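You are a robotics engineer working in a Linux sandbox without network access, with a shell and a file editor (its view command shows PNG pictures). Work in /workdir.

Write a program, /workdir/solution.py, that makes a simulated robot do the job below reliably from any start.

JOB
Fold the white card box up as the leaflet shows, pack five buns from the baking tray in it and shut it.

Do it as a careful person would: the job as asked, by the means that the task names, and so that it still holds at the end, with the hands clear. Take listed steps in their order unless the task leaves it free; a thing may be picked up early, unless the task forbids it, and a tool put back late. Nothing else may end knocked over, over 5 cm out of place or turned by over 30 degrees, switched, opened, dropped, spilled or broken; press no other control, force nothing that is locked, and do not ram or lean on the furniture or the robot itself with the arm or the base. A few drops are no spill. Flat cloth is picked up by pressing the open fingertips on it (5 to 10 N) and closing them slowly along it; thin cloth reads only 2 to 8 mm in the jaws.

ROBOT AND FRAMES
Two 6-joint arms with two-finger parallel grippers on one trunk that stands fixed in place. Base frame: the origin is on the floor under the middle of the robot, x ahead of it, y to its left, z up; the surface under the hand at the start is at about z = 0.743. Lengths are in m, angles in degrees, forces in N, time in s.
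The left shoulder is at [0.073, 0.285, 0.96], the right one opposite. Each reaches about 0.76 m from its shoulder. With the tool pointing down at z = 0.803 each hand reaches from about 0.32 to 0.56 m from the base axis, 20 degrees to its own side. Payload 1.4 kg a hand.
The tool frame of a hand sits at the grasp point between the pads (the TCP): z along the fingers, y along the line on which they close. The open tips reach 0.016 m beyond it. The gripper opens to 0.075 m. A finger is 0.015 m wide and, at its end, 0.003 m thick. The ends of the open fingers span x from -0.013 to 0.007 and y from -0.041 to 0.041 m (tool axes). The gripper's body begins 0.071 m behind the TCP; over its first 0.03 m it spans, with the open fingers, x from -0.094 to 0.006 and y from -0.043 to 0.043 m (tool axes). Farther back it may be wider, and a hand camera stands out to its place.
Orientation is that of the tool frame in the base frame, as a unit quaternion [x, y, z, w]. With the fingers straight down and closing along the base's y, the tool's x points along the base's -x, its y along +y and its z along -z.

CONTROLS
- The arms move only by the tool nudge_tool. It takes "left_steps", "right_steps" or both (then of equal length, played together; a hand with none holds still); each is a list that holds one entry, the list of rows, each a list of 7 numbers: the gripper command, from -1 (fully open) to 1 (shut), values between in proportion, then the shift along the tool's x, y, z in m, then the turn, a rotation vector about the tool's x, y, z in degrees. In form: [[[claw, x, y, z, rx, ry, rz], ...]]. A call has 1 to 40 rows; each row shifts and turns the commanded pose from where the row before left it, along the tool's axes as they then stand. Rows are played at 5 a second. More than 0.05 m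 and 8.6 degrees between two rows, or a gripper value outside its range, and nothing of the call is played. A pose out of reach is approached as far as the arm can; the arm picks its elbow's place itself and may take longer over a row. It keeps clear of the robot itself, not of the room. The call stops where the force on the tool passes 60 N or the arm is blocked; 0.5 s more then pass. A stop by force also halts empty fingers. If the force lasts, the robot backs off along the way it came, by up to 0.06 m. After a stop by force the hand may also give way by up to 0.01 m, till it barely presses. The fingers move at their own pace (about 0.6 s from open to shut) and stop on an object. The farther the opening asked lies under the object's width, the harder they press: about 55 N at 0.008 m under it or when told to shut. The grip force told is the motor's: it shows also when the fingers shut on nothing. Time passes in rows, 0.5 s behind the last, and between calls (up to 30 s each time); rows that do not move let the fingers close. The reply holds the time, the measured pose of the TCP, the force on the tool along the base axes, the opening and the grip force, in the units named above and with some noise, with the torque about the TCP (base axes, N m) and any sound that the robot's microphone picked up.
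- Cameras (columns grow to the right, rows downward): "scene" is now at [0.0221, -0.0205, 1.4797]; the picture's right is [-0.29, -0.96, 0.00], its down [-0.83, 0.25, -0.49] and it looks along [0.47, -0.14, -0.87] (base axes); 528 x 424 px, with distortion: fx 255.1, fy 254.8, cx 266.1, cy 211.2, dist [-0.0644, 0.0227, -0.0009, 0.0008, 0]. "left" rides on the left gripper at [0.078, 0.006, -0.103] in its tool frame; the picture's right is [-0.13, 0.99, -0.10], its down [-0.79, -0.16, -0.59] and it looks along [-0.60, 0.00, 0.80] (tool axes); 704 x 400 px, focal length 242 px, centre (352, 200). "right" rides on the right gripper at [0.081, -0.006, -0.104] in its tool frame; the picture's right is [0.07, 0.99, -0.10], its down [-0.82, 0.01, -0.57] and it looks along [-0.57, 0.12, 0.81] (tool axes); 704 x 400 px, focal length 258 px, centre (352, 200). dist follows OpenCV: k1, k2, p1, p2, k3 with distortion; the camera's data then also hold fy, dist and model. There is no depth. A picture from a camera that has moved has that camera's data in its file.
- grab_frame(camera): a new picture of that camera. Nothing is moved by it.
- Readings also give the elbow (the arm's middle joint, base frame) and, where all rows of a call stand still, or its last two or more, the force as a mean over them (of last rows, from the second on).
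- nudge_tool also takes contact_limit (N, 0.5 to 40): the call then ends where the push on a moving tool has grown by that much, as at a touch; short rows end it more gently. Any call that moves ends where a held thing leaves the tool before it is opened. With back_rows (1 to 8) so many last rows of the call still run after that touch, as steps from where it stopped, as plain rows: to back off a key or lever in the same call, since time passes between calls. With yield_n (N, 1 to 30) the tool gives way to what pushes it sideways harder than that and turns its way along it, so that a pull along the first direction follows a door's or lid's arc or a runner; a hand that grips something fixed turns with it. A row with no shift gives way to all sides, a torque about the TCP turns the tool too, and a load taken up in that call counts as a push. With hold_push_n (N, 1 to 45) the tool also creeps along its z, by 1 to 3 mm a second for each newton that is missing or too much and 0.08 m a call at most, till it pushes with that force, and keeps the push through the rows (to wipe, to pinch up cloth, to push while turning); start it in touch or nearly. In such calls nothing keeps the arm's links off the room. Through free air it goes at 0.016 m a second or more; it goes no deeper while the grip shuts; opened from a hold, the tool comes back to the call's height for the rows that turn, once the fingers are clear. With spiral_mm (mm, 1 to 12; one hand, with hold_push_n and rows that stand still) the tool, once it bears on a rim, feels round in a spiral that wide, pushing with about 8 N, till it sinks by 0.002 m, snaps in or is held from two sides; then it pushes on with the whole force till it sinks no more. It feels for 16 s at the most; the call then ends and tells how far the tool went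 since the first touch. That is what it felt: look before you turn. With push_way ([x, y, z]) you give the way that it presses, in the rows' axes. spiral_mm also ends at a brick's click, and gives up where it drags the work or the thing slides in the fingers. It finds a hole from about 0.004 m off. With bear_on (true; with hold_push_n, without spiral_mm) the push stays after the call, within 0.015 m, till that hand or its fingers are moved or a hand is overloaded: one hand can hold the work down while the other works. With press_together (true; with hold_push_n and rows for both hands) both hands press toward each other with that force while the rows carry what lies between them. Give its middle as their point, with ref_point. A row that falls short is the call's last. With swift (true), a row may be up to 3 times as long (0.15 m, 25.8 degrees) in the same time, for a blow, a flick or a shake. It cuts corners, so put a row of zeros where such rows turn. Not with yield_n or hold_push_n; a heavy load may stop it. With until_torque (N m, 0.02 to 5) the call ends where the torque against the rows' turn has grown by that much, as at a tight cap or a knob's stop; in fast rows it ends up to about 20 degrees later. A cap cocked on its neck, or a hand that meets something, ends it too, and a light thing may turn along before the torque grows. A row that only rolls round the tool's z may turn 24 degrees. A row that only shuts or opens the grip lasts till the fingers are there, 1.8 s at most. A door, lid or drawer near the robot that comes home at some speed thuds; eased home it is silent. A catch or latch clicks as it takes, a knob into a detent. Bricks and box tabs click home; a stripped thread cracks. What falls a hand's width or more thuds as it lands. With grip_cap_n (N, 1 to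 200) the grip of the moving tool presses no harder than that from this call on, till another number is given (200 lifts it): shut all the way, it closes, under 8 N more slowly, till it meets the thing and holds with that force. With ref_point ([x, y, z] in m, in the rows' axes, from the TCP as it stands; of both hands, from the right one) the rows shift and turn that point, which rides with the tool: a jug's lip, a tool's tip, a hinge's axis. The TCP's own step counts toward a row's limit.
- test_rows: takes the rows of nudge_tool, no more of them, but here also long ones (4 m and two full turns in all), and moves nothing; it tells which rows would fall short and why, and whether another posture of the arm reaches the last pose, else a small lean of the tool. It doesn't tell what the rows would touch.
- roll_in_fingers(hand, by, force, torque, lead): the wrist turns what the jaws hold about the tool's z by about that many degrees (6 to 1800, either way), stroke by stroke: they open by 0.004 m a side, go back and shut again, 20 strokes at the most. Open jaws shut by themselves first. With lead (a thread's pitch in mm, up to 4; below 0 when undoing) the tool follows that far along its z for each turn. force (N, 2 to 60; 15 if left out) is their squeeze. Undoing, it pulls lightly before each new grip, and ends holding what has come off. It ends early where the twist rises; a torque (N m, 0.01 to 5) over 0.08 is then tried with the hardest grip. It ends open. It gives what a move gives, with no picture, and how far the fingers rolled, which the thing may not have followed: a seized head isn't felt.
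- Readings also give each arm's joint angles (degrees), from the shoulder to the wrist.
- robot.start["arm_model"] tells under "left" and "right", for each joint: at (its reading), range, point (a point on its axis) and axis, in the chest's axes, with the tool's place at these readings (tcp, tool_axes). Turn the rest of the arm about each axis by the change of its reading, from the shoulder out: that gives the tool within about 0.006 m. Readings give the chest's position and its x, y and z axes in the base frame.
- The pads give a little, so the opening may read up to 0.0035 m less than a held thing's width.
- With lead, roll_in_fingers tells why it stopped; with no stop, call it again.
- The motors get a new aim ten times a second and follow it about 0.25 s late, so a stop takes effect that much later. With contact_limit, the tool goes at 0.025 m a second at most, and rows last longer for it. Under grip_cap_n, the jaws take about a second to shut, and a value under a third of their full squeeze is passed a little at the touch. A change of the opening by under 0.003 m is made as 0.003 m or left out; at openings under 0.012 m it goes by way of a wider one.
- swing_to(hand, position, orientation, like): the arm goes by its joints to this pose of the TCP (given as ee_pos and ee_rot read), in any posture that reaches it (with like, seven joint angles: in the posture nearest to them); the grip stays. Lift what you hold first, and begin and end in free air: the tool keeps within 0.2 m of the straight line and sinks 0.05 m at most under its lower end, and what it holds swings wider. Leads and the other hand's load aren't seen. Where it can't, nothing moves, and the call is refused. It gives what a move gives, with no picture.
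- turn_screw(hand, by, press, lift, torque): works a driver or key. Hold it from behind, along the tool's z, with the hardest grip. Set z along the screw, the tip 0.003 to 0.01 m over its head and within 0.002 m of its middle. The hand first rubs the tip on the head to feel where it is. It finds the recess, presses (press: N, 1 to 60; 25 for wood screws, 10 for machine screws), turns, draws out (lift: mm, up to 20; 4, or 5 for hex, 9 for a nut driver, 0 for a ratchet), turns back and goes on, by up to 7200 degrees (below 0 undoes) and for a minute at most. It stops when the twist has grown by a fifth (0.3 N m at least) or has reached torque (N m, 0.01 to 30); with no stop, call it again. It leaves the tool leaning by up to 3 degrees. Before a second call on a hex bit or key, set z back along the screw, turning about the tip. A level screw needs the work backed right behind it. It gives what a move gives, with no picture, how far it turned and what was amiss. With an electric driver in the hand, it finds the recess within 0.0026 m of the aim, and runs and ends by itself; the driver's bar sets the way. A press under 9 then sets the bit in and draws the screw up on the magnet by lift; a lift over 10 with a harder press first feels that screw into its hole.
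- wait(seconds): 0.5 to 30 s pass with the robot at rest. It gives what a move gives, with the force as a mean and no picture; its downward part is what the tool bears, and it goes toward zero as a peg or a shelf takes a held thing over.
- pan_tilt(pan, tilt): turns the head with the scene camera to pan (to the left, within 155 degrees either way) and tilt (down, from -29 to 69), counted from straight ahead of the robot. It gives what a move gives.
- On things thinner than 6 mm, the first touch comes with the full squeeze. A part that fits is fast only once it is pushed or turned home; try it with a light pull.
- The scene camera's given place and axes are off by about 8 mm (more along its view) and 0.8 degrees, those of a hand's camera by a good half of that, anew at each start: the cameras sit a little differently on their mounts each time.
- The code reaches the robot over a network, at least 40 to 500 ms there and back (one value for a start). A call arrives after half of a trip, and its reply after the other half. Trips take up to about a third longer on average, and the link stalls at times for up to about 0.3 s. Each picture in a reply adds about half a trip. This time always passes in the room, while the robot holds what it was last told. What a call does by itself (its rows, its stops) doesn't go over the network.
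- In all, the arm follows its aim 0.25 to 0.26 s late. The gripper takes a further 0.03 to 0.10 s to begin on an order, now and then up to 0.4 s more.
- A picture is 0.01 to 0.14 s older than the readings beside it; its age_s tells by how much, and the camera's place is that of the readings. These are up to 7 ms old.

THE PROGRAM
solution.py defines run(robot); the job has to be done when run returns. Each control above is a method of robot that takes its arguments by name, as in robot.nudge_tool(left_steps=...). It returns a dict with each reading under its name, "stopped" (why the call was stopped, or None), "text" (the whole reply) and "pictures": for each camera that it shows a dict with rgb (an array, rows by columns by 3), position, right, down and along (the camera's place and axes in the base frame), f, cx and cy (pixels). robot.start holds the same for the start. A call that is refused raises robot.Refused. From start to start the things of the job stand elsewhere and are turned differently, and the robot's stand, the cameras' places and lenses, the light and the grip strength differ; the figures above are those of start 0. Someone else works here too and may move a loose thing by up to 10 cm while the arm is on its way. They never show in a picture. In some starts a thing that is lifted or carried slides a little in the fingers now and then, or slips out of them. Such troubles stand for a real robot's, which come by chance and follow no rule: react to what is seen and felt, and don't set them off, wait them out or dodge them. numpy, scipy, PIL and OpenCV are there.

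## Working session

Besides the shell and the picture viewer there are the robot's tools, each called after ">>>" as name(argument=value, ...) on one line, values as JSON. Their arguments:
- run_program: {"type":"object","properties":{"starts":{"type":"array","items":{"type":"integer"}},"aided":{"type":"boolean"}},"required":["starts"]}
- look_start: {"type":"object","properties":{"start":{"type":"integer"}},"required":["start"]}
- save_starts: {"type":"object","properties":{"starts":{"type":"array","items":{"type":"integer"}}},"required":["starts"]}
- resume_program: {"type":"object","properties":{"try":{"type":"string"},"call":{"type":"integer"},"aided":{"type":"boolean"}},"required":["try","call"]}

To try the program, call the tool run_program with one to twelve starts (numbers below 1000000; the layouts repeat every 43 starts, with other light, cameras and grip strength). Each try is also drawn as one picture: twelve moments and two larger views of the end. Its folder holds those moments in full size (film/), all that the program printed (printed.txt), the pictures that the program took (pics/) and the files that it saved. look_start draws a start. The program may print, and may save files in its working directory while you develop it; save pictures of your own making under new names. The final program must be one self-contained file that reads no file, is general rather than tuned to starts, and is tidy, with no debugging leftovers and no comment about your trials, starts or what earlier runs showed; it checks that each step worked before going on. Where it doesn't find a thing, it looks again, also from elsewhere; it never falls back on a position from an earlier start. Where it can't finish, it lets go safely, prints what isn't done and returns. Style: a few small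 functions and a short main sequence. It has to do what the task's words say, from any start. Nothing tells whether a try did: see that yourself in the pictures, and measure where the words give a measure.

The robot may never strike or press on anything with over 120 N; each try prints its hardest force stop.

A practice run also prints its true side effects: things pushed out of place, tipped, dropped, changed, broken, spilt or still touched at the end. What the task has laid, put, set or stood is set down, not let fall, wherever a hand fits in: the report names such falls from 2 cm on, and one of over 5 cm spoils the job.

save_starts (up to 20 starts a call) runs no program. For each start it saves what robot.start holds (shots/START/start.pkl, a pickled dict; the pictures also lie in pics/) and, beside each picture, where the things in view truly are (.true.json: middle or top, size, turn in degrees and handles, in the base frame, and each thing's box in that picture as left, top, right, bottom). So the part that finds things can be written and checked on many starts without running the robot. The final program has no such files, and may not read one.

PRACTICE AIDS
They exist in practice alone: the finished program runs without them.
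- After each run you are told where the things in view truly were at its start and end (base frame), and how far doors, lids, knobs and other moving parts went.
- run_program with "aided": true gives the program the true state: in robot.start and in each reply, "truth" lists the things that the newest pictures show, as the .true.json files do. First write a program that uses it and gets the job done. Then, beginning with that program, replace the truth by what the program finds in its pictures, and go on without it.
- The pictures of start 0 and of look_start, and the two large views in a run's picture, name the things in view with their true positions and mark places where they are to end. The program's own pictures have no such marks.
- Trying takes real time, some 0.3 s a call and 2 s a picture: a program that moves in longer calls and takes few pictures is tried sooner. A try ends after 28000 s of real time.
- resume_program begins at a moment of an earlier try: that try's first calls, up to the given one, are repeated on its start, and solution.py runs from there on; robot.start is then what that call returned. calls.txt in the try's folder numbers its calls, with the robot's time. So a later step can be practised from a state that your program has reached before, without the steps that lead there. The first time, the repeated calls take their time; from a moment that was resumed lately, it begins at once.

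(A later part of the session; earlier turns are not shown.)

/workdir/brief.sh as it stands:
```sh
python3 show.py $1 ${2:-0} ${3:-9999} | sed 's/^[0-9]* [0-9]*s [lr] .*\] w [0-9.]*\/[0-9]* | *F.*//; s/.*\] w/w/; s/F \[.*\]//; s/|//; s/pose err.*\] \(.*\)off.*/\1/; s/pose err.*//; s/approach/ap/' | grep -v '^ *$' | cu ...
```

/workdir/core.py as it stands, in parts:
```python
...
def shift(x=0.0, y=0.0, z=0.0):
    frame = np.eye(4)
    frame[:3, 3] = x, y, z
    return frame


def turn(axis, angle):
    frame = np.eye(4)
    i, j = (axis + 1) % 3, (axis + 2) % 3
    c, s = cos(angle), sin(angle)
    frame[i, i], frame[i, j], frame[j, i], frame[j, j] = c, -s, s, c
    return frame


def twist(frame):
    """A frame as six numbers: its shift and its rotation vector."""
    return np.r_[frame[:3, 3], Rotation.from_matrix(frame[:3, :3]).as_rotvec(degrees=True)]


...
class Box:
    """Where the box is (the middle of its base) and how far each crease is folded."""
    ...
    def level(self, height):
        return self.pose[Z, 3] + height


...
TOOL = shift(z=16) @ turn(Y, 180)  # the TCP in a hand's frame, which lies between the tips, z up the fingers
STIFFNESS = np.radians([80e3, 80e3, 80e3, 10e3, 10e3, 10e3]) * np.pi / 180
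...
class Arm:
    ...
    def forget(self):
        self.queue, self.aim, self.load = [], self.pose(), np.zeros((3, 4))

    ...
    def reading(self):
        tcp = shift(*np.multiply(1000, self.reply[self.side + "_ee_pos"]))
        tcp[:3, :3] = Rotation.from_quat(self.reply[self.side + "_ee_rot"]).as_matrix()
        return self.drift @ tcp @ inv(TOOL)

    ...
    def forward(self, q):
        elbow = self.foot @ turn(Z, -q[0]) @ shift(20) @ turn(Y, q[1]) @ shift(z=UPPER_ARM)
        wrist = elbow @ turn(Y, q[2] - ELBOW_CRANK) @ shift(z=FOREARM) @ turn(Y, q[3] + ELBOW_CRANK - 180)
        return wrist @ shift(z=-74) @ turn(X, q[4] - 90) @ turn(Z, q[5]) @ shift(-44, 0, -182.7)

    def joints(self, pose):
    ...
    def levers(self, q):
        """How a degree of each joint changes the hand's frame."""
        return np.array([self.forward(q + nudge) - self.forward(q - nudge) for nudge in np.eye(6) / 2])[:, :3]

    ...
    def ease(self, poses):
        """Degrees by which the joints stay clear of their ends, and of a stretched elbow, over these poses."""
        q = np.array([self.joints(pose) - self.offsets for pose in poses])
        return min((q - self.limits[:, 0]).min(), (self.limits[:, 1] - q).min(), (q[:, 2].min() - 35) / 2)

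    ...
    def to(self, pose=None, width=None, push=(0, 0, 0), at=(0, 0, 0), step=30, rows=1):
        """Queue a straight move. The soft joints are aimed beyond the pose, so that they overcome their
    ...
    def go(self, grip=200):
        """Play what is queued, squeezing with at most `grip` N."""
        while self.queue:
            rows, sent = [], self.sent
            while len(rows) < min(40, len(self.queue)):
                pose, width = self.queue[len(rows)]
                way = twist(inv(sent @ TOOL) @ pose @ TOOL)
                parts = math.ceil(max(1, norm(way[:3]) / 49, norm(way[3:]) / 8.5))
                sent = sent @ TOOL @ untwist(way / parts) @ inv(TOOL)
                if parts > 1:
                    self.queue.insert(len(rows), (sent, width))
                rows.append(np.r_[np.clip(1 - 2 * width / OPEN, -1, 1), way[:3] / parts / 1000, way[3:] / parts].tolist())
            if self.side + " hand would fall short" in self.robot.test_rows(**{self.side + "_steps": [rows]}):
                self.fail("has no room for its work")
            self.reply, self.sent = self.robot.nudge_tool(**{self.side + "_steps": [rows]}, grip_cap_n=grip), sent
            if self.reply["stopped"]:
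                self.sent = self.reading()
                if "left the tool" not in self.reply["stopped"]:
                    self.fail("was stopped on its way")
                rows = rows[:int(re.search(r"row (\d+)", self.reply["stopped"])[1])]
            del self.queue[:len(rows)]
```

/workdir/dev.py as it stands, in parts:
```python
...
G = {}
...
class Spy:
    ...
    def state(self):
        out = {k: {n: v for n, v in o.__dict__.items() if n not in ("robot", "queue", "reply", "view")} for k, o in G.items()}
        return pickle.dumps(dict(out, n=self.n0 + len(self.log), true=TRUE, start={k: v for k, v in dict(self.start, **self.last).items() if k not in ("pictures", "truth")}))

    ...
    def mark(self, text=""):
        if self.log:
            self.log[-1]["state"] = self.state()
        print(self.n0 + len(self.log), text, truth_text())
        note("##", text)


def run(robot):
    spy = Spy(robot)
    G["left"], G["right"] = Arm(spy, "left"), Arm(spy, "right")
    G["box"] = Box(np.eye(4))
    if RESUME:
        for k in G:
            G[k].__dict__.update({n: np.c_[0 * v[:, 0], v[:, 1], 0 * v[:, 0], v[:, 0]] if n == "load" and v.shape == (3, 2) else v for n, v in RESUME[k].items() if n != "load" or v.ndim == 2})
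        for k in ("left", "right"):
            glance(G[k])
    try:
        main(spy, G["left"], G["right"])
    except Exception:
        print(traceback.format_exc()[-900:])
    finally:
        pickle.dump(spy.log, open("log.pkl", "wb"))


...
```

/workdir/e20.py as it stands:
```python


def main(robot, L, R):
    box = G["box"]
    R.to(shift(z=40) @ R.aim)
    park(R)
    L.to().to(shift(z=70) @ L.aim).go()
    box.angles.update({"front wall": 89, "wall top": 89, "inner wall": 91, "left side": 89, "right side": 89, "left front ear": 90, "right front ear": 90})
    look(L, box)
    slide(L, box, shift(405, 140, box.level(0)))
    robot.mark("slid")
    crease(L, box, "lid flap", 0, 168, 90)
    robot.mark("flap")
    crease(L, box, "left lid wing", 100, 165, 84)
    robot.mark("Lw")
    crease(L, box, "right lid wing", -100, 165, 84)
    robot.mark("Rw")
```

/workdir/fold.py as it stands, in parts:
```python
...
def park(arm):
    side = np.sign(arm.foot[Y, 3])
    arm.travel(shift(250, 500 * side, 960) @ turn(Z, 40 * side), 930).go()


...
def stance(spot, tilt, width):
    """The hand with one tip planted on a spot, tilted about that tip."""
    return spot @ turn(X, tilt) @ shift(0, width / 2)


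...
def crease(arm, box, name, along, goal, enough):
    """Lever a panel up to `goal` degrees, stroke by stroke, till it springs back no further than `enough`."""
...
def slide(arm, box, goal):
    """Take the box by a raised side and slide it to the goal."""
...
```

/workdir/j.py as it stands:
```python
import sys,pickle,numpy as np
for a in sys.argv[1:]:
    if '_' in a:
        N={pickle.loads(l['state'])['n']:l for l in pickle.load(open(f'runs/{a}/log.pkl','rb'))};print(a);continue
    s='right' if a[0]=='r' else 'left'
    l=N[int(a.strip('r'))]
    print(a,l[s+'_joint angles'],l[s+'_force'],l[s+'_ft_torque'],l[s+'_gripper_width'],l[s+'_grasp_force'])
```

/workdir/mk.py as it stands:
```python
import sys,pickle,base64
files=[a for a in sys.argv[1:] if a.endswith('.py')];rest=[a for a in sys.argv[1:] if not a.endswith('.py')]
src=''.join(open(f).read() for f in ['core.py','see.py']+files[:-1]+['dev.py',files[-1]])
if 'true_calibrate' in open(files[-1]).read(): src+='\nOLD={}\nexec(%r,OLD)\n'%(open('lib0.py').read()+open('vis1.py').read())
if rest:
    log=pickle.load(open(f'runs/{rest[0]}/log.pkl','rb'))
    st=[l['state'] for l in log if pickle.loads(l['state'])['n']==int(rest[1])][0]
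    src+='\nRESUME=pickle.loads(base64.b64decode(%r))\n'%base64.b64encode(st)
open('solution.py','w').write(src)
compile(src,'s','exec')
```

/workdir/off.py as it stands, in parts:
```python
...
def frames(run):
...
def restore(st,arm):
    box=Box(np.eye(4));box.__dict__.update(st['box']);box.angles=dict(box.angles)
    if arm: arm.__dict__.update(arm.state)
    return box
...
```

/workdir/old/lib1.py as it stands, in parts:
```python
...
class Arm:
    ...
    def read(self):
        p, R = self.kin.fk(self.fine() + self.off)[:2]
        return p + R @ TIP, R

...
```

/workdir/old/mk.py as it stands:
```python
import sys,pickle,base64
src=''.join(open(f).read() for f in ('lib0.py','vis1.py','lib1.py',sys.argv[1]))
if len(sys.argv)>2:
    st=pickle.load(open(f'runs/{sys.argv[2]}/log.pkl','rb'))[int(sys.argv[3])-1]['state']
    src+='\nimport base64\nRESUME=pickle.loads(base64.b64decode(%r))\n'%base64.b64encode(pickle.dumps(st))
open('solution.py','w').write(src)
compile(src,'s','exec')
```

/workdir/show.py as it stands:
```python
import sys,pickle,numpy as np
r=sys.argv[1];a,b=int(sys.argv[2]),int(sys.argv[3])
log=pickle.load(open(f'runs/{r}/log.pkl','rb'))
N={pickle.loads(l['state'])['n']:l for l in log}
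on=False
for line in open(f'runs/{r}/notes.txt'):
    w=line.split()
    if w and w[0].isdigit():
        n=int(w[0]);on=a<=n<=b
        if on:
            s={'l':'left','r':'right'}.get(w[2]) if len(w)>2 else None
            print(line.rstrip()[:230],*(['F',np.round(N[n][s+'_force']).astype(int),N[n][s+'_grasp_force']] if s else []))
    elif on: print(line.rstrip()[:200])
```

>>> resume_program(try="051_start7", call=433, aided=true)

```text
start 7: the program ran to its end; ended at 649 s after 2 calls; force stops 0; side effects: the hand isn't clear of bun box; picture: runs/052_start7/film.png
truly, at the start (base frame, m): white card box middle [0.414, 0.245, 0.733], turned -1.0 degrees; bun middle [0.472, -0.262, 0.748], turned 77.0 degrees; white card box inside top [0.414, 0.246, 0.734], turned -1.0 degrees; bun middle [0.467, -0.172, 0.748], turned -101.0 degrees; bun middle [0.406, -0.224, 0.748], turned 42.0 degrees; bun middle [0.528, -0.089, 0.748], turned -33.0 degrees; bun middle [0.431, -0.041, 0.748], turned 81.0 degrees; white card box front wall middle [0.412, 0.123, 0.733], turned to -0.0 degrees (shut 90.0, open 0.0); white card box left front ear middle [0.296, 0.124, 0.733], turned to -0.0 degrees (shut 90.0, open 0.0); white card box wall top middle [0.412, 0.096, 0.733], turned to -0.0 degrees (shut 90.0, open 0.0); baking tray middle [0.461, -0.153, 0.736], turned -12.0 degrees; white card box inner wall middle [0.412, 0.068, 0.733], turned to 0.0 degrees (shut 90.0, open 0.0); white card box left side middle [0.297, 0.246, 0.733], turned to 0.0 degrees (shut 90.0, open 0.0); white card box right front ear middle [0.528, 0.121, 0.733], turned to -0.0 degrees (shut 90.0, open 0.0); white card box right side middle [0.53, 0.243, 0.733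], turned to 0.0 degrees (shut 90.0, open 0.0); white card box back wall middle [0.415, 0.366, 0.733], turned to -0.0 degrees (shut 90.0, open 0.0)
truly, at the end (base frame, m): white card box middle [0.397, 0.205, 0.733], turned -23.0 degrees; bun middle [0.472, -0.262, 0.748], turned 77.0 degrees; white card box inside top [0.398, 0.206, 0.734], turned -23.0 degrees; bun middle [0.467, -0.172, 0.748], turned -101.0 degrees; bun middle [0.406, -0.224, 0.748], turned 42.0 degrees; bun middle [0.528, -0.089, 0.748], turned -33.0 degrees; bun middle [0.431, -0.041, 0.748], turned 81.0 degrees; white card box right front ear middle [0.418, 0.094, 0.758], turned to 89.6 degrees (shut 90.0, open 0.0); white card box wall top middle [0.36, 0.119, 0.782], turned to 88.5 degrees (shut 90.0, open 0.0); white card box inner wall middle [0.362, 0.122, 0.758], turned to 90.7 degrees (shut 90.0, open 0.0); white card box front wall middle [0.359, 0.116, 0.757], turned to 89.4 degrees (shut 90.0, open 0.0); white card box right side middle [0.481, 0.168, 0.757], turned to 89.2 degrees (shut 90.0, open 0.0); white card box right back ear middle [0.495, 0.268, 0.757], turned to 81.3 degrees (shut 90.0, open 0.0); white card box left side middle [0.313, 0.241, 0.757], turned to 89.2 degrees (shut 90.0, open 0.0); white card box back wall middle [0.445, 0.316, 0.733], turned to 0.0 degrees (shut 90.0, open 0.0); white card box left back ear middle [0.376, 0.32, 0.757], turned to 81.2 degrees (shut 90.0, open 0.0)
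truly, parts that move: white card box front wall turns from 90 (shut) to 0 (open) degrees: -0 at the start, -0 to 91.2 on the way, 89.4 at the end; white card box left front ear turns from 90 (shut) to 0 (open) degrees: -0 at the start, -0 to 82 on the way, 82 at the end; white card box wall top turns from 90 (shut) to 0 (open) degrees: -0 at the start, -0 to 90.1 on the way, 88.5 at the end; white card box inner wall turns from 90 (shut) to 0 (open) degrees: 0 at the start, 0 to 122.2 on the way, 90.7 at the end; white card box left side turns from 90 (shut) to 0 (open) degrees: 0 at the start, 0 to 89.2 on the way, 89.2 at the end; white card box right front ear turns from 90 (shut) to 0 (open) degrees: -0 at the start, -0 to 93.9 on the way, 89.6 at the end; white card box right side turns from 90 (shut) to 0 (open) degrees: 0 at the start, 0 to 89.2 on the way, 89.2 at the end; white card box back wall turns from 90 (shut) to 0 (open) degrees: -0 at the start, -0.1 to 0.1 on the way, 0 at the end
Traceback (most recent call last):
  File "solution.py", line 831, in run
    main(spy, G["left"], G["right"])
    ~~~~^^^^^^^^^^^^^^^^^^^^^^^^^^^^
  File "solution.py", line 858, in main
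    park(R)
    ~~~~^^^
  File "solution.py", line 597, in park
    arm.travel(shift(250, 500 * side, 960) @ turn(Z, 40 * side), 930).go()
    ~~~~~~~~~~^^^^^^^^^^^^^^^^^^^^^^^^^^^^^^^^^^^^^^^^^^^^^^^^^^^^^^^
  File "solution.py", line 226, in travel
    self.to(shift(z=level - self.aim[Z, 3]) @ self.aim)
    ~~~~~~~^^^^^^^^^^^^^^^^^^^^^^^^^^^^^^^^^^^^^^^^^^^^
  File "solution.py", line 215, in to
    self.fail("can't reach its work")
    ~~~~~~~~~^^^^^^^^^^^^^^^^^^^^^^^^
  File "solution.py", line 148, in fail
    raise Failed(f"the {self.side} arm {why}")
<run_path>.Failed: the right arm can't reach its work
```

```bash
cd /workdir && sh brief.sh 052_start7; cat top.py
```

```text
exec(open('off.py').read())
import json
ims=[]
for s in range(43):
    S=pickle.load(open(f'shots/{s}/start.pkl','rb'))
    im,pl=from_above(View(S['pictures']['scene']),742)
    im=np.ascontiguousarray(im[25:190,30:340][::-1,::-1,::-1])
    P=lambda x,y:(int(309-((y+640)/4-30)),int(164-(x/4-25)))
    cv2.rectangle(im,P(410-95,230-200),P(410+95,230+370),(0,255,0),1)
    im=cv2.resize(im,None,fx=.85,fy=.85,interpolation=cv2.INTER_AREA)
    cv2.putText(im,str(s),(2,14),0,.5,(0,255,255),2);ims.append(im)
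tile(ims,6)Traceback (most recent call last):
  File "/workdir/show.py", line 6, in <module>
    for line in open(f'runs/{r}/notes.txt'):
                ~~~~^^^^^^^^^^^^^^^^^^^^^^^
FileNotFoundError: [Errno 2] No such file or directory: 'runs/052_start7/notes.txt'
```

```bash
cd /workdir && sed -i 's/turn(Z, 40 \* side), 930)/turn(Z, 40 * side), TABLE + 100)/' fold.py && python3 mk.py fold.py e20.py 051_start7 433; python3 top.py
```

```text
(no output)
```

>>> resume_program(try="051_start7", call=433, aided=true)

```text
start 7: the program ran to its end; ended at 663 s after 25 calls; force stops 0; side effects: none; picture: runs/053_start7/film.png
truly, at the start (base frame, m): white card box middle [0.414, 0.245, 0.733], turned -1.0 degrees; bun middle [0.472, -0.262, 0.748], turned 77.0 degrees; white card box inside top [0.414, 0.246, 0.734], turned -1.0 degrees; bun middle [0.467, -0.172, 0.748], turned -101.0 degrees; bun middle [0.406, -0.224, 0.748], turned 42.0 degrees; bun middle [0.528, -0.089, 0.748], turned -33.0 degrees; bun middle [0.431, -0.041, 0.748], turned 81.0 degrees; white card box front wall middle [0.412, 0.123, 0.733], turned to -0.0 degrees (shut 90.0, open 0.0); white card box left front ear middle [0.296, 0.124, 0.733], turned to -0.0 degrees (shut 90.0, open 0.0); white card box wall top middle [0.412, 0.096, 0.733], turned to -0.0 degrees (shut 90.0, open 0.0); baking tray middle [0.461, -0.153, 0.736], turned -12.0 degrees; white card box inner wall middle [0.412, 0.068, 0.733], turned to 0.0 degrees (shut 90.0, open 0.0); white card box left side middle [0.297, 0.246, 0.733], turned to 0.0 degrees (shut 90.0, open 0.0); white card box right front ear middle [0.528, 0.121, 0.733], turned to -0.0 degrees (shut 90.0, open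 0.0); white card box right side middle [0.53, 0.243, 0.733], turned to 0.0 degrees (shut 90.0, open 0.0); white card box back wall middle [0.415, 0.366, 0.733], turned to -0.0 degrees (shut 90.0, open 0.0)
truly, at the end (base frame, m): white card box middle [0.397, 0.205, 0.733], turned -23.0 degrees; bun middle [0.472, -0.262, 0.748], turned 77.0 degrees; white card box inside top [0.398, 0.206, 0.734], turned -23.0 degrees; bun middle [0.467, -0.172, 0.748], turned -101.0 degrees; bun middle [0.406, -0.224, 0.748], turned 42.0 degrees; bun middle [0.528, -0.089, 0.748], turned -33.0 degrees; bun middle [0.431, -0.041, 0.748], turned 81.0 degrees; white card box right side middle [0.481, 0.168, 0.757], turned to 89.2 degrees (shut 90.0, open 0.0); white card box wall top middle [0.36, 0.119, 0.782], turned to 88.5 degrees (shut 90.0, open 0.0); white card box right back ear middle [0.495, 0.268, 0.757], turned to 81.3 degrees (shut 90.0, open 0.0); white card box inner wall middle [0.362, 0.122, 0.758], turned to 90.7 degrees (shut 90.0, open 0.0); white card box left side middle [0.313, 0.241, 0.757], turned to 89.2 degrees (shut 90.0, open 0.0); white card box front wall middle [0.359, 0.116, 0.757], turned to 89.4 degrees (shut 90.0, open 0.0); white card box left back ear middle [0.376, 0.32, 0.757], turned to 81.2 degrees (shut 90.0, open 0.0); white card box back wall middle [0.445, 0.316, 0.733], turned to 0.0 degrees (shut 90.0, open 0.0); white card box lid middle [0.491, 0.422, 0.733], turned to -0.0 degrees (shut 90.0, open 0.0)
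truly, parts that move: white card box front wall turns from 90 (shut) to 0 (open) degrees: -0 at the start, -0 to 89.4 on the way, 89.4 at the end; white card box left front ear turns from 90 (shut) to 0 (open) degrees: -0 at the start, -0 to -0 on the way, -0 at the end; white card box wall top turns from 90 (shut) to 0 (open) degrees: -0 at the start, -0 to 88.5 on the way, 88.5 at the end; white card box inner wall turns from 90 (shut) to 0 (open) degrees: 0 at the start, 0 to 90.7 on the way, 90.7 at the end; white card box left side turns from 90 (shut) to 0 (open) degrees: 0 at the start, 0 to 89.2 on the way, 89.2 at the end; white card box right front ear turns from 90 (shut) to 0 (open) degrees: -0 at the start, -0 to 89.6 on the way, 89.6 at the end; white card box right side turns from 90 (shut) to 0 (open) degrees: 0 at the start, 0 to 89.2 on the way, 89.2 at the end; white card box back wall turns from 90 (shut) to 0 (open) degrees: -0 at the start, -0 to -0 on the way, 0 at the end
Traceback (most recent call last):
  File "solution.py", line 831, in run
    main(spy, G["left"], G["right"])
    ~~~~^^^^^^^^^^^^^^^^^^^^^^^^^^^^
  File "solution.py", line 861, in main
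    look(L, box)
    ~~~~^^^^^^^^
  File "solution.py", line 840, in g
    r = f(arm, box, *a, **k)
  File "solution.py", line 523, in look
    raise Failed("the box is not to be seen")
<run_path>.Failed: the box is not to be seen
```

```bash
cd /workdir && sh brief.sh 053_start7
```

```text
w 74.7/75 397 205 733 -23 Ls89 Rs89 RF90 LB81 RB81 fw89 wt88 iw91 0.1; TEST left hand would fall short: row 1, 2, 3, 4, 5, 6 (row 1: joint 4 at its end (1 is ; TEST left hand would fall short: row 1, 2 (row 1: joint 4 at its end (1 is at the shoul; TEST left hand would fall short: row 1, 2 (row 1: joint 4 at its end (1 is at the shoul; TEST left hand would fall short: row 1, 2 (row 1: joint 4 at its end (1 is at the shoul; TEST left hand would fall short: row 1, 2 (row 1: joint 4 at its end (1 is at the shoul; TEST left hand would fall short: row 1, 2 (row 1: joint 4 at its end (1 is at the shoul; TEST left hand would fall short: row 1, 2 (row 1: joint 4 at its end (1 is at the shoul; TEST left hand would fall short: row 1, 2 (row 1: joint 4 at its end (1 is at the shoul; TEST left hand would fall short: row 1, 2 (row 1: joint 4 at its end (1 is at the shoul; TEST left hand would fall short: row 1, 2 (row 1: joint 4 at its end (1 is at the shoul; TEST left hand would fall short: row 1, 2 (row 1: joint 4 at its end (1 is at the shoul; TEST left hand would fall short: row 1, 2 (row 1: joint 4 at its end (1 is at the shoul; TEST left hand would fall short: row 1, 2 (row 1: joint 4 at its end (1 is at the shoul; TEST left hand would fall short: row 1, 2 (row 1: joint 4 at its end (1 is at the shoul; TEST left hand would fall short: row 1, 2 (row 1: joint 4 at its end (1 is at the shoul; TEST left hand would fall short: row 1, 2 (row 1: joint 4 at its end (1 is at the shoul; TEST left hand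 would fall short: row 1, 2 (row 1: joint 4 at its end (1 is at the shoul;
```

View /workdir/v/a.png

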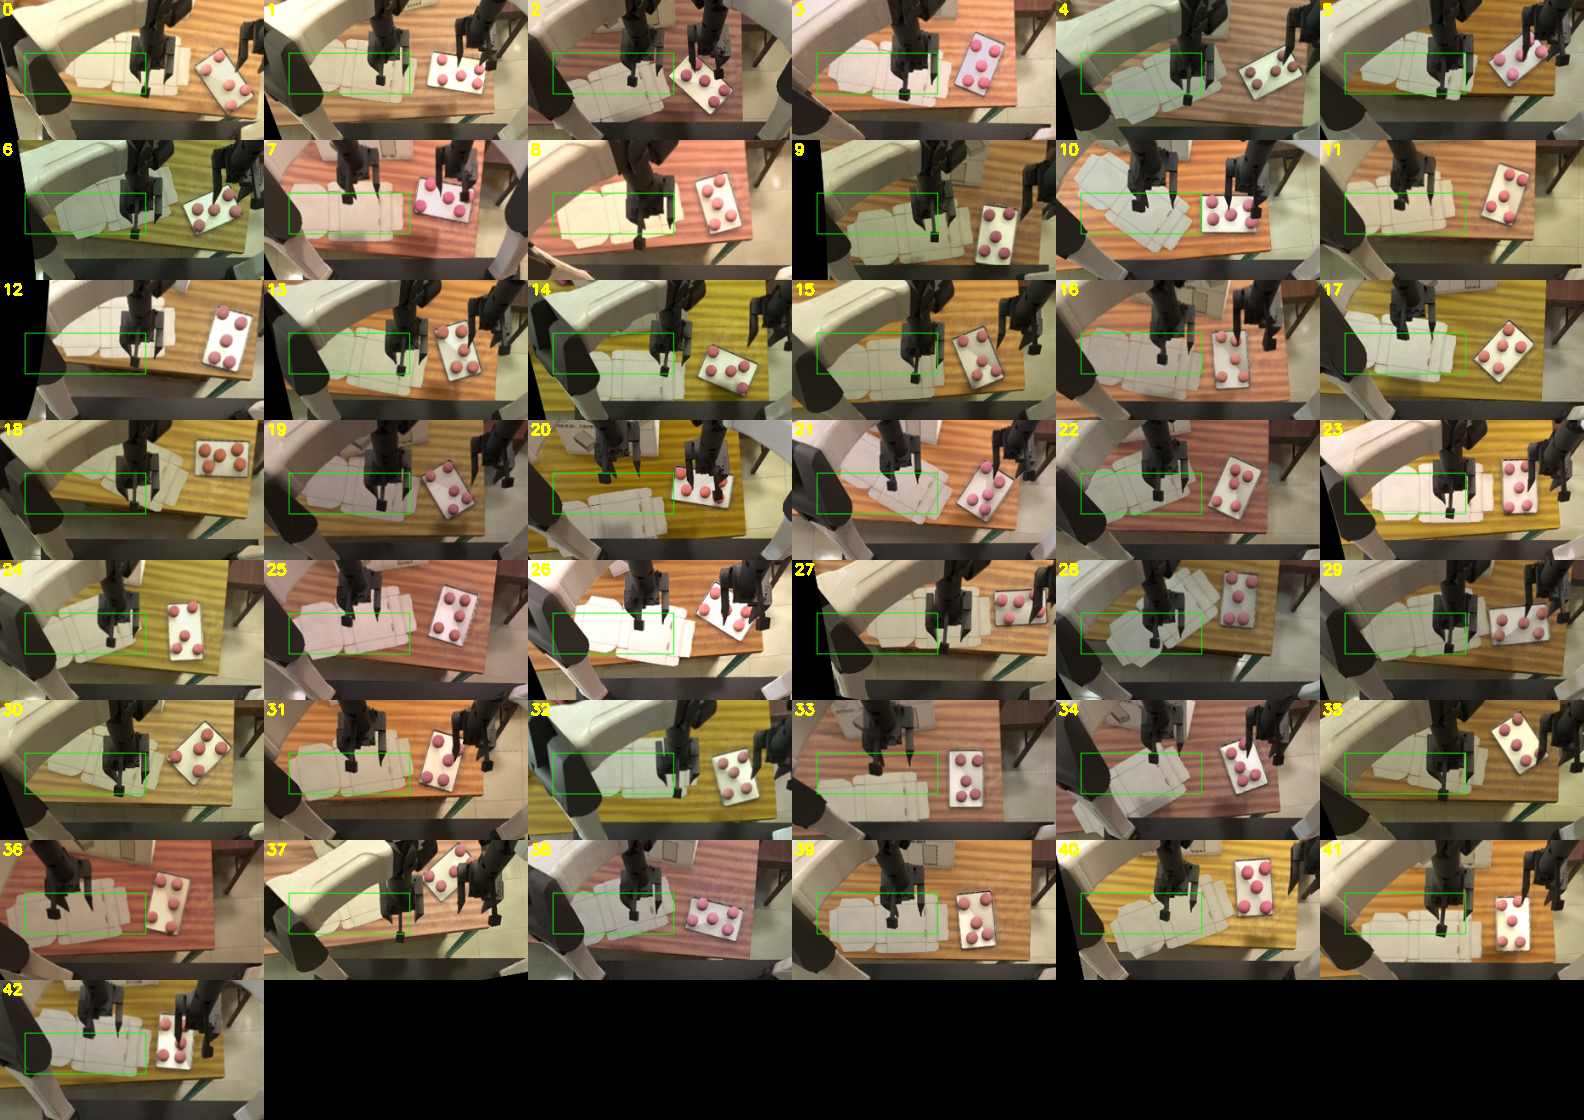

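```bash
cd /workdir && grep -m1 "left the tool" runs/051_start7/notes.txt; python3 j.py 051_start7 406 409 412 415 417 429 432
```

```text
412 635s r [ 53 -89  20] err [-2 -2 10  0  3  0] w 22.3/22 | 400 203 733 -24 Ls87 Rs87 wt37 iw122 stopped in row 4 (right hand): the held thing left the tool; the commanded pose is now the measured one
051_start7
406 [4.3, 53.9, 0.0, 86.6, 50.5, 66.0, -22.8] [-0.1, -1.1, 30.5] [-0.24, -0.05, 0.05] 0.0 28.2
409 [4.3, 53.9, 0.0, 86.6, 50.5, 66.0, -22.8] [0.0, 0.5, 30.7] [-0.23, -0.09, 0.01] 0.0 28.6
412 [4.2, 53.5, 0.0, 86.4, 53.0, 64.1, -22.0] [0.4, -0.2, 0.6] [-0.04, 0.08, 0.04] 0.0 28.9
415 [4.2, 53.4, 0.0, 86.4, 51.2, 65.2, -22.2] [0.6, 0.2, 0.6] [0.03, 0.02, 0.02] 0.0 28.7
417 [4.2, 53.5, 0.0, 86.4, 51.2, 65.2, -22.2] [0.0, -1.0, -0.1] [0.0, 0.0, 0.01] 0.0 28.7
429 [4.2, 53.5, 0.0, 86.4, 51.2, 65.2, -22.2] [0.1, 0.1, 0.3] [0.03, -0.03, 0.0] 0.0 28.2
432 [4.2, 53.5, 0.0, 86.4, 51.2, 65.2, -22.2] [1.0, 0.5, -0.5] [-0.01, -0.01, 0.04] 0.0 28.4
```

```bash
cd /workdir && python3 - <<'E'
s=open('core.py').read()
s=s.replace('''            if self.reply["stopped"]:
                self.sent = self.reading()
''','''            if self.reply["stopped"]:
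                self.other.reply = self.reply
                self.sent, self.other.sent = self.reading(), self.other.reading()
''')
open('core.py','w').write(s)
s=open('dev.py').read()
s=s.replace('''    G["box"] = Box(np.eye(4))
''','''    G["box"] = Box(np.eye(4))
    G["left"].other, G["right"].other = G["right"], G["left"]
''').replace('("robot", "queue", "reply", "view")','("robot", "queue", "reply", "view", "other")')
open('dev.py','w').write(s)
s=open('e20.py').read()
s=s.replace("    L.to().to(","    L.sent = L.reading()\n    L.forget()\n    L.to(")
open('e20.py','w').write(s)
E
python3 mk.py fold.py e20.py 051_start7 433
```

```text
(no output)
```

>>> resume_program(try="051_start7", call=433, aided=true)

```text
start 7: the program ran to its end; ended at 748 s after 84 calls; force stops 0; side effects: none; picture: runs/054_start7/film.png
truly, at the start (base frame, m): white card box middle [0.414, 0.245, 0.733], turned -1.0 degrees; bun middle [0.472, -0.262, 0.748], turned 77.0 degrees; white card box inside top [0.414, 0.246, 0.734], turned -1.0 degrees; bun middle [0.467, -0.172, 0.748], turned -101.0 degrees; bun middle [0.406, -0.224, 0.748], turned 42.0 degrees; bun middle [0.528, -0.089, 0.748], turned -33.0 degrees; bun middle [0.431, -0.041, 0.748], turned 81.0 degrees; white card box front wall middle [0.412, 0.123, 0.733], turned to -0.0 degrees (shut 90.0, open 0.0); white card box left front ear middle [0.296, 0.124, 0.733], turned to -0.0 degrees (shut 90.0, open 0.0); white card box wall top middle [0.412, 0.096, 0.733], turned to -0.0 degrees (shut 90.0, open 0.0); baking tray middle [0.461, -0.153, 0.736], turned -12.0 degrees; white card box inner wall middle [0.412, 0.068, 0.733], turned to 0.0 degrees (shut 90.0, open 0.0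); white card box left side middle [0.297, 0.246, 0.733], turned to 0.0 degrees (shut 90.0, open 0.0); white card box right front ear middle [0.528, 0.121, 0.733], turned to -0.0 degrees (shut 90.0, open 0.0); white card box right side middle [0.53, 0.243, 0.733], turned to 0.0 degrees (shut 90.0, open 0.0); white card box back wall middle [0.415, 0.366, 0.733], turned to -0.0 degrees (shut 90.0, open 0.0)
truly, at the end (base frame, m): white card box middle [0.408, 0.14, 0.733], turned 0.0 degrees; bun middle [0.472, -0.262, 0.748], turned 77.0 degrees; white card box inside top [0.408, 0.142, 0.734], turned 0.0 degrees; bun middle [0.467, -0.172, 0.748], turned -101.0 degrees; bun middle [0.406, -0.224, 0.748], turned 42.0 degrees; bun middle [0.528, -0.089, 0.748], turned -33.0 degrees; bun middle [0.431, -0.041, 0.748], turned 81.0 degrees; white card box left lid wing middle [0.3, 0.38, 0.733], turned to 0.3 degrees (shut 90.0, open 0.0); white card box lid middle [0.406, 0.377, 0.733], turned to 0.1 degrees (shut 90.0, open 0.0); white card box left back ear middle [0.343, 0.237, 0.758], turned to 81.2 degrees (shut 90.0, open 0.0); white card box lid flap middle [0.405, 0.467, 0.753], turned to 93.0 degrees (shut 90.0, open 0.0); white card box back wall middle [0.407, 0.261, 0.733], turned to -0.1 degrees (shut 90.0, open 0.0); white card box right lid wing middle [0.512, 0.381, 0.733], turned to 0.2 degrees (shut 90.0, open 0.0); white card box right back ear middle [0.472, 0.238, 0.758], turned to 81.3 degrees (shut 90.0, open 0.0); white card box left side middle [0.316, 0.139, 0.757], turned to 89.2 degrees (shut 90.0, open 0.0); white card box right side middle [0.5, 0.141, 0.757], turned to 89.2 degrees (shut 90.0, open 0.0)
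truly, parts that move: white card box front wall turns from 90 (shut) to 0 (open) degrees: -0 at the start, -0 to 89.4 on the way, 89.4 at the end; white card box left front ear turns from 90 (shut) to 0 (open) degrees: -0 at the start, -0 to -0 on the way, -0 at the end; white card box wall top turns from 90 (shut) to 0 (open) degrees: -0 at the start, -0 to 88.5 on the way, 88.5 at the end; white card box inner wall turns from 90 (shut) to 0 (open) degrees: 0 at the start, 0 to 90.7 on the way, 90.7 at the end; white card box left side turns from 90 (shut) to 0 (open) degrees: 0 at the start, 0 to 89.2 on the way, 89.2 at the end; white card box right front ear turns from 90 (shut) to 0 (open) degrees: -0 at the start, -0 to 89.6 on the way, 89.6 at the end; white card box right side turns from 90 (shut) to 0 (open) degrees: 0 at the start, 0 to 89.2 on the way, 89.2 at the end; white card box back wall turns from 90 (shut) to 0 (open) degrees: -0 at the start, -0.3 to -0 on the way, -0.1 at the end
451 slid box 408 139 733 0 Ls89 Rs89 LF?82 RF90 LB81 RB?81 fw89 wt88 iw91
513 flap box 408 140 733 0 Ls89 Rs89 LF?82 RF?90 LB81 RB81 fw?89 wt?88 iw?91 fl93
Traceback (most recent call last):
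  File "solution.py", line 833, in run
    main(spy, G["left"], G["right"])
    ~~~~^^^^^^^^^^^^^^^^^^^^^^^^^^^^
  File "solution.py", line 870, in main
    crease(L, box, "left lid wing", 100, 165, 84)
    ~~~~~~^^^^^^^^^^^^^^^^^^^^^^^^^^^^^^^^^^^^^^^
  File "solution.py", line 651, in crease
    lever(arm, box, name, along, way, goal)
    ~~~~~^^^^^^^^^^^^^^^^^^^^^^^^^^^^^^^^^^
  File "solution.py", line 634, in lever
    move(tilt, press, OPEN, OPEN).go(grip)
    ~~~~~~~~~~~~~~~~~~~~~~~~~~~~~~~~^^^^^^
  File "solution.py", line 245, in go
    self.fail("has no room for its work")
    ~~~~~~~~~^^^^^^^^^^^^^^^^^^^^^^^^^^^^
  File "solution.py", line 148, in fail
    raise Failed(f"the {self.side} arm {why}")
<run_path>.Failed: the left arm has no room for its work
```

```bash
cd /workdir && sh brief.sh 054_start7
```

```text
w 74.7/75 397 205 733 -23 Ls89 Rs89 RF90 LB81 RB81 fw89 wt88 iw91 0.1; look 0.81 LF 90/82 LB 86/81 ;w 2.3/0 395 206 733 -24 31.5;w 74.5/75 408 139 733 0 0.0; look 0.71 LF 90/82 LB 86/81 ;
## slid; ap 0.82 LF 90/82 LB 86/81 ;w 64.9/52 408 140 733 0 19.3;w 64.2/52 fl14 18.7;w 62.6/52 fl28 20.3;w 60.3/52 fl42 11.5;w 57.0/40 fl54 6.2;w 74.7/75 fl28 0.0; look 0.91 LF 90/82 LB 86/81 ; ap 0.83 LF 90/82 LB 86/81 ;w 59.8/40 fl53 8.4;w 52.9/40 fl73 7.2;w 41.4/40 fl96 0.0;w 75.0/75 fl54 0.2; look 0.89 LF 90/82 LB 86/81 fl 59/54 ; ap 0.80 LF 90/82 LB 86/81 fl 59/54 ;w 43.0/13 fl88 0.0;w 28.8/13 fl125 4.0;w 13.1/13 fl162 1.0;w 75.0/75 fl93 0.2; look 0.88 LF 90/82 LB 86/81 ;
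## flap; ap 0.83 LF 90/82 LB 86/81 ; TEST left hand would fall short: row 9, 10 (row 9: the arm would meet the robot's body;;
```

```bash
cd /workdir && tail -3 runs/054_start7/notes.txt | cut -c1-300; cat > e21.py <<'E'


def main(robot, L, R):
    park(L), park(R)
    for name, way in (("yaw90", turn(Z, 90)), ("yaw-90", turn(Z, -90)), ("yaw0", turn(Z, 0)), ("yaw90 pitch", turn(Y, 14) @ turn(Z, 90))):
        for z in (640, 700, 760, 830):
            out = []
            for y in (0, 120, 240, 330, 420, 520):
                poses = [shift(400, 300, 850), shift(400, y, z) @ way] + [shift(x, y, z) @ way for x in range(390, 100, -10)]
                rows, sent = [], L.sent
                for p in poses:
                    w = twist(inv(sent @ TOOL) @ p @ TOOL)
                    rows.append(np.r_[-1, w[:3] / 1000, w[3:]].tolist())
                    sent = p
                t = robot.real.test_rows(left_steps=[rows])["text"]
                m = re.search(r"\(row (\d+): ([^;]*)", t)
                out.append(f"{poses[int(m[1]) - 1][0, 3]:.0f}{'B' if 'body' in m[2] else 'j' + m[2][6] if 'joint' in m[2] else '?'}" if m else "-")
            print(name, z, *out)
E
python3 mk.py fold.py e21.py
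```

```text
515 748s l [-101  229   23] err [-3 -2  0  0  0  0] w 75.0/75 |
    approach 0.83 pose err [0.  0.7 0.6 0.3] LF 90/82 LB 86/81 off [-0.   0.1  0.1  0.1 -0.2  0. ]
   TEST left hand would fall short: row 9, 10 (row 9: the arm would meet the robot's body; short by 0.007 m and 1.0 degrees; no clear posture reaches the last pose from here; it does with the tool turned by [-17.0, 22.0, 12.0] degrees about the base axes)
```

>>> run_program(starts=[7], aided=true)

```text
start 7: the program ran to its end; ended at 11 s after 100 calls; force stops 0; side effects: none; picture: runs/055_start7/film.png
truly, at the start (base frame, m): white card box middle [0.414, 0.245, 0.733], turned -1.0 degrees; bun middle [0.472, -0.262, 0.748], turned 77.0 degrees; white card box inside top [0.414, 0.246, 0.734], turned -1.0 degrees; bun middle [0.467, -0.172, 0.748], turned -101.0 degrees; bun middle [0.406, -0.224, 0.748], turned 42.0 degrees; bun middle [0.528, -0.089, 0.748], turned -33.0 degrees; bun middle [0.431, -0.041, 0.748], turned 81.0 degrees; white card box front wall middle [0.412, 0.123, 0.733], turned to -0.0 degrees (shut 90.0, open 0.0); white card box left front ear middle [0.296, 0.124, 0.733], turned to -0.0 degrees (shut 90.0, open 0.0); white card box wall top middle [0.412, 0.096, 0.733], turned to -0.0 degrees (shut 90.0, open 0.0); baking tray middle [0.461, -0.153, 0.736], turned -12.0 degrees; white card box inner wall middle [0.412, 0.068, 0.733], turned to 0.0 degrees (shut 90.0, open 0.0); white card box left side middle [0.297, 0.246, 0.733], turned to 0.0 degrees (shut 90.0, open 0.0); white card box right front ear middle [0.528, 0.121, 0.733], turned to -0.0 degrees (shut 90.0, open 0.0); white card box right side middle [0.53, 0.243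, 0.733], turned to 0.0 degrees (shut 90.0, open 0.0); white card box back wall middle [0.415, 0.366, 0.733], turned to -0.0 degrees (shut 90.0, open 0.0)
truly, at the end (base frame, m): white card box middle [0.414, 0.245, 0.733], turned -1.0 degrees; bun middle [0.472, -0.262, 0.748], turned 77.0 degrees; white card box inside top [0.414, 0.246, 0.734], turned -1.0 degrees; bun middle [0.467, -0.172, 0.748], turned -101.0 degrees; bun middle [0.406, -0.224, 0.748], turned 42.0 degrees; bun middle [0.528, -0.089, 0.748], turned -33.0 degrees; bun middle [0.431, -0.041, 0.748], turned 81.0 degrees; white card box left lid wing middle [0.31, 0.486, 0.733], turned to 0.0 degrees (shut 90.0, open 0.0); white card box left back ear middle [0.299, 0.367, 0.733], turned to 0.0 degrees (shut 90.0, open 0.0); white card box lid middle [0.416, 0.482, 0.733], turned to 0.0 degrees (shut 90.0, open 0.0); white card box lid flap middle [0.418, 0.593, 0.733], turned to 0.0 degrees (shut 90.0, open 0.0); white card box back wall middle [0.415, 0.366, 0.733], turned to -0.0 degrees (shut 90.0, open 0.0); white card box left side middle [0.297, 0.246, 0.733], turned to 0.0 degrees (shut 90.0, open 0.0); white card box right lid wing middle [0.523, 0.484, 0.733], turned to 0.0 degrees (shut 90.0, open 0.0); white card box right back ear middle [0.531, 0.364, 0.733], turned to 0.0 degrees (shut 90.0, open 0.0)
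truly, parts that move: white card box front wall turns from 90 (shut) to 0 (open) degrees: -0 at the start, -0 to -0 on the way, -0 at the end; white card box left front ear turns from 90 (shut) to 0 (open) degrees: -0 at the start, -0 to -0 on the way, -0 at the end; white card box wall top turns from 90 (shut) to 0 (open) degrees: -0 at the start, -0 to -0 on the way, -0 at the end; white card box inner wall turns from 90 (shut) to 0 (open) degrees: 0 at the start, 0 to 0 on the way, 0 at the end; white card box left side turns from 90 (shut) to 0 (open) degrees: 0 at the start, 0 to 0 on the way, 0 at the end; white card box right front ear turns from 90 (shut) to 0 (open) degrees: -0 at the start, -0 to -0 on the way, -0 at the end; white card box right side turns from 90 (shut) to 0 (open) degrees: 0 at the start, 0 to 0 on the way, 0 at the end; white card box back wall turns from 90 (shut) to 0 (open) degrees: -0 at the start, -0 to -0 on the way, -0 at the end
yaw90 640 400j6 300j6 180B 190B 170B -
yaw90 700 400j6 300j6 200B 200B 200B 180B
yaw90 760 400j6 300j6 220B 220B 220B -
yaw90 830 400j6 300j6 200B 200B 200B -
yaw-90 640 200B 200B 190B 180B 190j6 370j6
yaw-90 700 200B 200B 200B 200B 200B 370j6
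yaw-90 760 220B 220B 220B 220B 220B 370j6
yaw-90 830 200B 200B 200B 200B 200B 370j6
yaw0 640 240B 240B 240B 240B 240B -
yaw0 700 260B 260B 260B 260B 260B -
yaw0 760 160B 160B 180B 190B 160B -
yaw0 830 160B 160B 200B 210B 160B -
yaw90 pitch 640 400j6 250j6 150B 150B 130B -
yaw90 pitch 700 400j6 250j6 200B 200B 200B 140B
yaw90 pitch 760 400j6 250j6 200B 200B 200B -
yaw90 pitch 830 400j6 250j6 200B 200B 200B -
```

```bash
cd /workdir && cat > e20.py <<'E'


def main(robot, L, R):
    box = G["box"]
    crease(L, box, "right lid wing", -100, 165, 84)
    robot.mark("Rw")
    slide(L, box, shift(430, 140, box.level(0)))
    robot.mark("slid")
    crease(L, box, "left lid wing", 100, 165, 84)
    robot.mark("Lw")
    slide(L, box, shift(380, 150, box.level(0)) @ turn(Z, -15))
    robot.mark("slid")
E
python3 mk.py fold.py e20.py 054_start7 513
```

```text
(no output)
```

>>> resume_program(try="054_start7", call=513, aided=true)

```text
start 7: the program ran to its end; ended at 847 s after 95 calls; force stops 0; side effects: none; picture: runs/056_start7/film.png
truly, at the start (base frame, m): white card box middle [0.414, 0.245, 0.733], turned -1.0 degrees; bun middle [0.472, -0.262, 0.748], turned 77.0 degrees; white card box inside top [0.414, 0.246, 0.734], turned -1.0 degrees; bun middle [0.467, -0.172, 0.748], turned -101.0 degrees; bun middle [0.406, -0.224, 0.748], turned 42.0 degrees; bun middle [0.528, -0.089, 0.748], turned -33.0 degrees; bun middle [0.431, -0.041, 0.748], turned 81.0 degrees; white card box front wall middle [0.412, 0.123, 0.733], turned to -0.0 degrees (shut 90.0, open 0.0); white card box left front ear middle [0.296, 0.124, 0.733], turned to -0.0 degrees (shut 90.0, open 0.0); white card box wall top middle [0.412, 0.096, 0.733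], turned to -0.0 degrees (shut 90.0, open 0.0); baking tray middle [0.461, -0.153, 0.736], turned -12.0 degrees; white card box inner wall middle [0.412, 0.068, 0.733], turned to 0.0 degrees (shut 90.0, open 0.0); white card box left side middle [0.297, 0.246, 0.733], turned to 0.0 degrees (shut 90.0, open 0.0); white card box right front ear middle [0.528, 0.121, 0.733], turned to -0.0 degrees (shut 90.0, open 0.0); white card box right side middle [0.53, 0.243, 0.733], turned to 0.0 degrees (shut 90.0, open 0.0); white card box back wall middle [0.415, 0.366, 0.733], turned to -0.0 degrees (shut 90.0, open 0.0)
truly, at the end (base frame, m): white card box middle [0.429, 0.142, 0.733], turned 0.0 degrees; bun middle [0.472, -0.262, 0.748], turned 77.0 degrees; white card box inside top [0.429, 0.143, 0.734], turned 0.0 degrees; bun middle [0.467, -0.172, 0.748], turned -101.0 degrees; bun middle [0.406, -0.224, 0.748], turned 42.0 degrees; bun middle [0.528, -0.089, 0.748], turned -33.0 degrees; bun middle [0.431, -0.041, 0.748], turned 81.0 degrees; white card box left lid wing middle [0.322, 0.381, 0.733], turned to 0.3 degrees (shut 90.0, open 0.0); white card box lid middle [0.428, 0.379, 0.733], turned to 0.1 degrees (shut 90.0, open 0.0); white card box left back ear middle [0.364, 0.239, 0.758], turned to 81.2 degrees (shut 90.0, open 0.0); white card box lid flap middle [0.427, 0.469, 0.753], turned to 93.0 degrees (shut 90.0, open 0.0); white card box back wall middle [0.429, 0.263, 0.733], turned to -0.1 degrees (shut 90.0, open 0.0); white card box right lid wing middle [0.514, 0.383, 0.752], turned to 93.3 degrees (shut 90.0, open 0.0); white card box right back ear middle [0.493, 0.239, 0.758], turned to 81.3 degrees (shut 90.0, open 0.0); white card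 box left side middle [0.338, 0.141, 0.757], turned to 89.3 degrees (shut 90.0, open 0.0); white card box right side middle [0.521, 0.142, 0.757], turned to 89.2 degrees (shut 90.0, open 0.0)
truly, parts that move: white card box front wall turns from 90 (shut) to 0 (open) degrees: -0 at the start, -0 to 89.4 on the way, 89.4 at the end; white card box left front ear turns from 90 (shut) to 0 (open) degrees: -0 at the start, -0 to -0 on the way, -0 at the end; white card box wall top turns from 90 (shut) to 0 (open) degrees: -0 at the start, -0 to 88.5 on the way, 88.4 at the end; white card box inner wall turns from 90 (shut) to 0 (open) degrees: 0 at the start, 0 to 90.8 on the way, 90.8 at the end; white card box left side turns from 90 (shut) to 0 (open) degrees: 0 at the start, 0 to 89.3 on the way, 89.3 at the end; white card box right front ear turns from 90 (shut) to 0 (open) degrees: -0 at the start, -0 to 89.6 on the way, 89.6 at the end; white card box right side turns from 90 (shut) to 0 (open) degrees: 0 at the start, 0 to 89.2 on the way, 89.2 at the end; white card box back wall turns from 90 (shut) to 0 (open) degrees: -0 at the start, -0.3 to -0 on the way, -0.1 at the end
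597 Rw box 409 139 733 1 Ls89 Rs89 LF?82 RF?90 LB81 RB81 fw?89 wt?88 iw?91 Rw93 fl93
604 slid box 429 142 733 0 Ls89 Rs89 LF?82 RF?90 LB81 RB81 fw89 wt88 iw?91 Rw93 fl93
Traceback (most recent call last):
  File "solution.py", line 833, in run
    main(spy, G["left"], G["right"])
    ~~~~^^^^^^^^^^^^^^^^^^^^^^^^^^^^
  File "solution.py", line 863, in main
    crease(L, box, "left lid wing", 100, 165, 84)
    ~~~~~~^^^^^^^^^^^^^^^^^^^^^^^^^^^^^^^^^^^^^^^
  File "solution.py", line 651, in crease
    lever(arm, box, name, along, way, goal)
    ~~~~~^^^^^^^^^^^^^^^^^^^^^^^^^^^^^^^^^^
  File "solution.py", line 634, in lever
    move(tilt, press, OPEN, OPEN).go(grip)
    ~~~~~~~~~~~~~~~~~~~~~~~~~~~~~~~~^^^^^^
  File "solution.py", line 245, in go
    self.fail("has no room for its work")
    ~~~~~~~~~^^^^^^^^^^^^^^^^^^^^^^^^^^^^
  File "solution.py", line 148, in fail
    raise Failed(f"the {self.side} arm {why}")
<run_path>.Failed: the left arm has no room for its work
```

```bash
cd /workdir && sh brief.sh 056_start7 | sed 's/LF 90.82//g; s/LB 86.81//g'
```

```text
w 75.0/75 408 140 733 0 Ls89 Rs89 LB81 RB81 wt88 fl93 0.1; ap 0.87   ;w 63.7/52 409 140 733 0 3.2;w 61.9/52 Rw15 20.0;w 60.3/52 Rw29 17.7;w 58.2/52 Rw41 11.5;w 41.6/40 Rw20 0.0; look 0.84   ; ap 0.93   ;w 63.7/40 Rw21 15.5;w 58.7/40 Rw44 10.7;w 54.1/40 Rw60 6.6;w 46.5/40 408 139 733 1 Rw68 6.3;w 46.2/40 Rw69 5.1;w 75.0/75 Rw37 0.1; look 0.92   ; ap 0.87   ;w 56.6/14 Rw61 8.2;w 48.5/14 Rw82 5.8;w 35.9/14 Rw106 0.3;w 19.8/14 Rw137 4.8;w 75.0/75 Rw82 0.1; look 0.89   ; ap 0.85   ;w 38.6/15 Rw100 0.0;w 23.0/15 409 139 733 1 Rw151 2.2;w 14.7/15 Rw161 0.0;w 75.0/75 Rw93 0.1; look 0.84   ;
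## Rw;w 2.3/0 410 139 733 1 28.2;w 75.0/75 429 142 733 0 0.1; look 0.84   ;
## slid; ap 0.78   ; TEST left hand would fall short: row 10 (row 10: the arm would meet the robot's body; s;
```

```bash
cd /workdir && cat > t13.py <<'E'
exec(open('off.py').read()+open('fold.py').read())
F={f[0]['n']:f for f in frames('056_start7')}
st,cam,arm,p=F[604];box=restore(st,arm)
print(arm.offsets,twist(arm.drift))
spot = box.crease("left lid wing") @ shift(100, -26, 1.5)
for a in (0,10,-10,20,-20):
  for r in (0,180):
    way=turn(Y,a)@turn(Z,r)@turn(Y,-5)@shift(-15)
    out=[]
    for tilt,press in ((-2.5,45),(16,42),(32,22)):
        g=stance(spot,tilt,75)@way
        q=arm.joints(g);lv=arm.levers(q)
        b=np.tensordot(lv,np.outer((0,0,-press),(0,-way[1,1]*37,0,1)))/STIFFNESS
        c=inv(arm.drift)@arm.forward(q-arm.offsets+b)
        out+=[np.round(b[3:5]),c[:3,3].round(),round(arm.ease([g]))]
    print(a,r,*out)
E
python3 t13.py
```

```text
[-0.1 -0.1 -0.3 -0.3 -1.8  0.3] [-4.3  4.7 -0.5  0.   0.   0. ]
0 0 [10. 11.] [187. 359. 703.] 41 [-10.   5.] [297. 381. 686.] 39 [-14.   1.] [358. 384. 699.] 18
0 180 [13. -4.] [180. 351. 705.] 13 [-7. -7.] [293. 372. 686.] 16 [-13.  -4.] [356. 394. 700.] 17
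10 0 [ 4. 19.] [208. 382. 692.] 45 [-13.  12.] [306. 404. 678.] 37 [-15.   4.] [359. 395. 696.] 16
10 180 [9. 5.] [193. 370. 700.] 6 [-10.  -0.] [300. 394. 681.] 11 [-14.  -1.] [357. 405. 696.] 14
-10 0 [14.  1.] [174. 342. 707.] 38 [-8. -2.] [290. 361. 688.] 39 [-13.  -2.] [355. 372. 700.] 21
-10 180 [ 15. -14.] [177. 337. 703.] 20 [ -6. -14.] [289. 353. 685.] 22 [-12.  -7.] [353. 383. 701.] 20
20 0 [-4. 26.] [232. 409. 676.] 45 [-18.  17.] [315. 426. 665.] 35 [-16.   6.] [358. 404. 690.] 13
20 180 [ 3. 14.] [213. 394. 687.] -1 [-14.   6.] [309. 417. 671.] 5 [-15.   1.] [357. 416. 689.] 10
-20 0 [14. -8.] [172. 330. 704.] 35 [-7. -9.] [287. 342. 686.] 34 [-13.  -5.] [352. 362. 698.] 22
-20 180 [ 13. -23.] [185. 328. 693.] 26 [ -7. -21.] [288. 338. 679.] 27 [-12. -10.] [349. 375. 700.] 22
```

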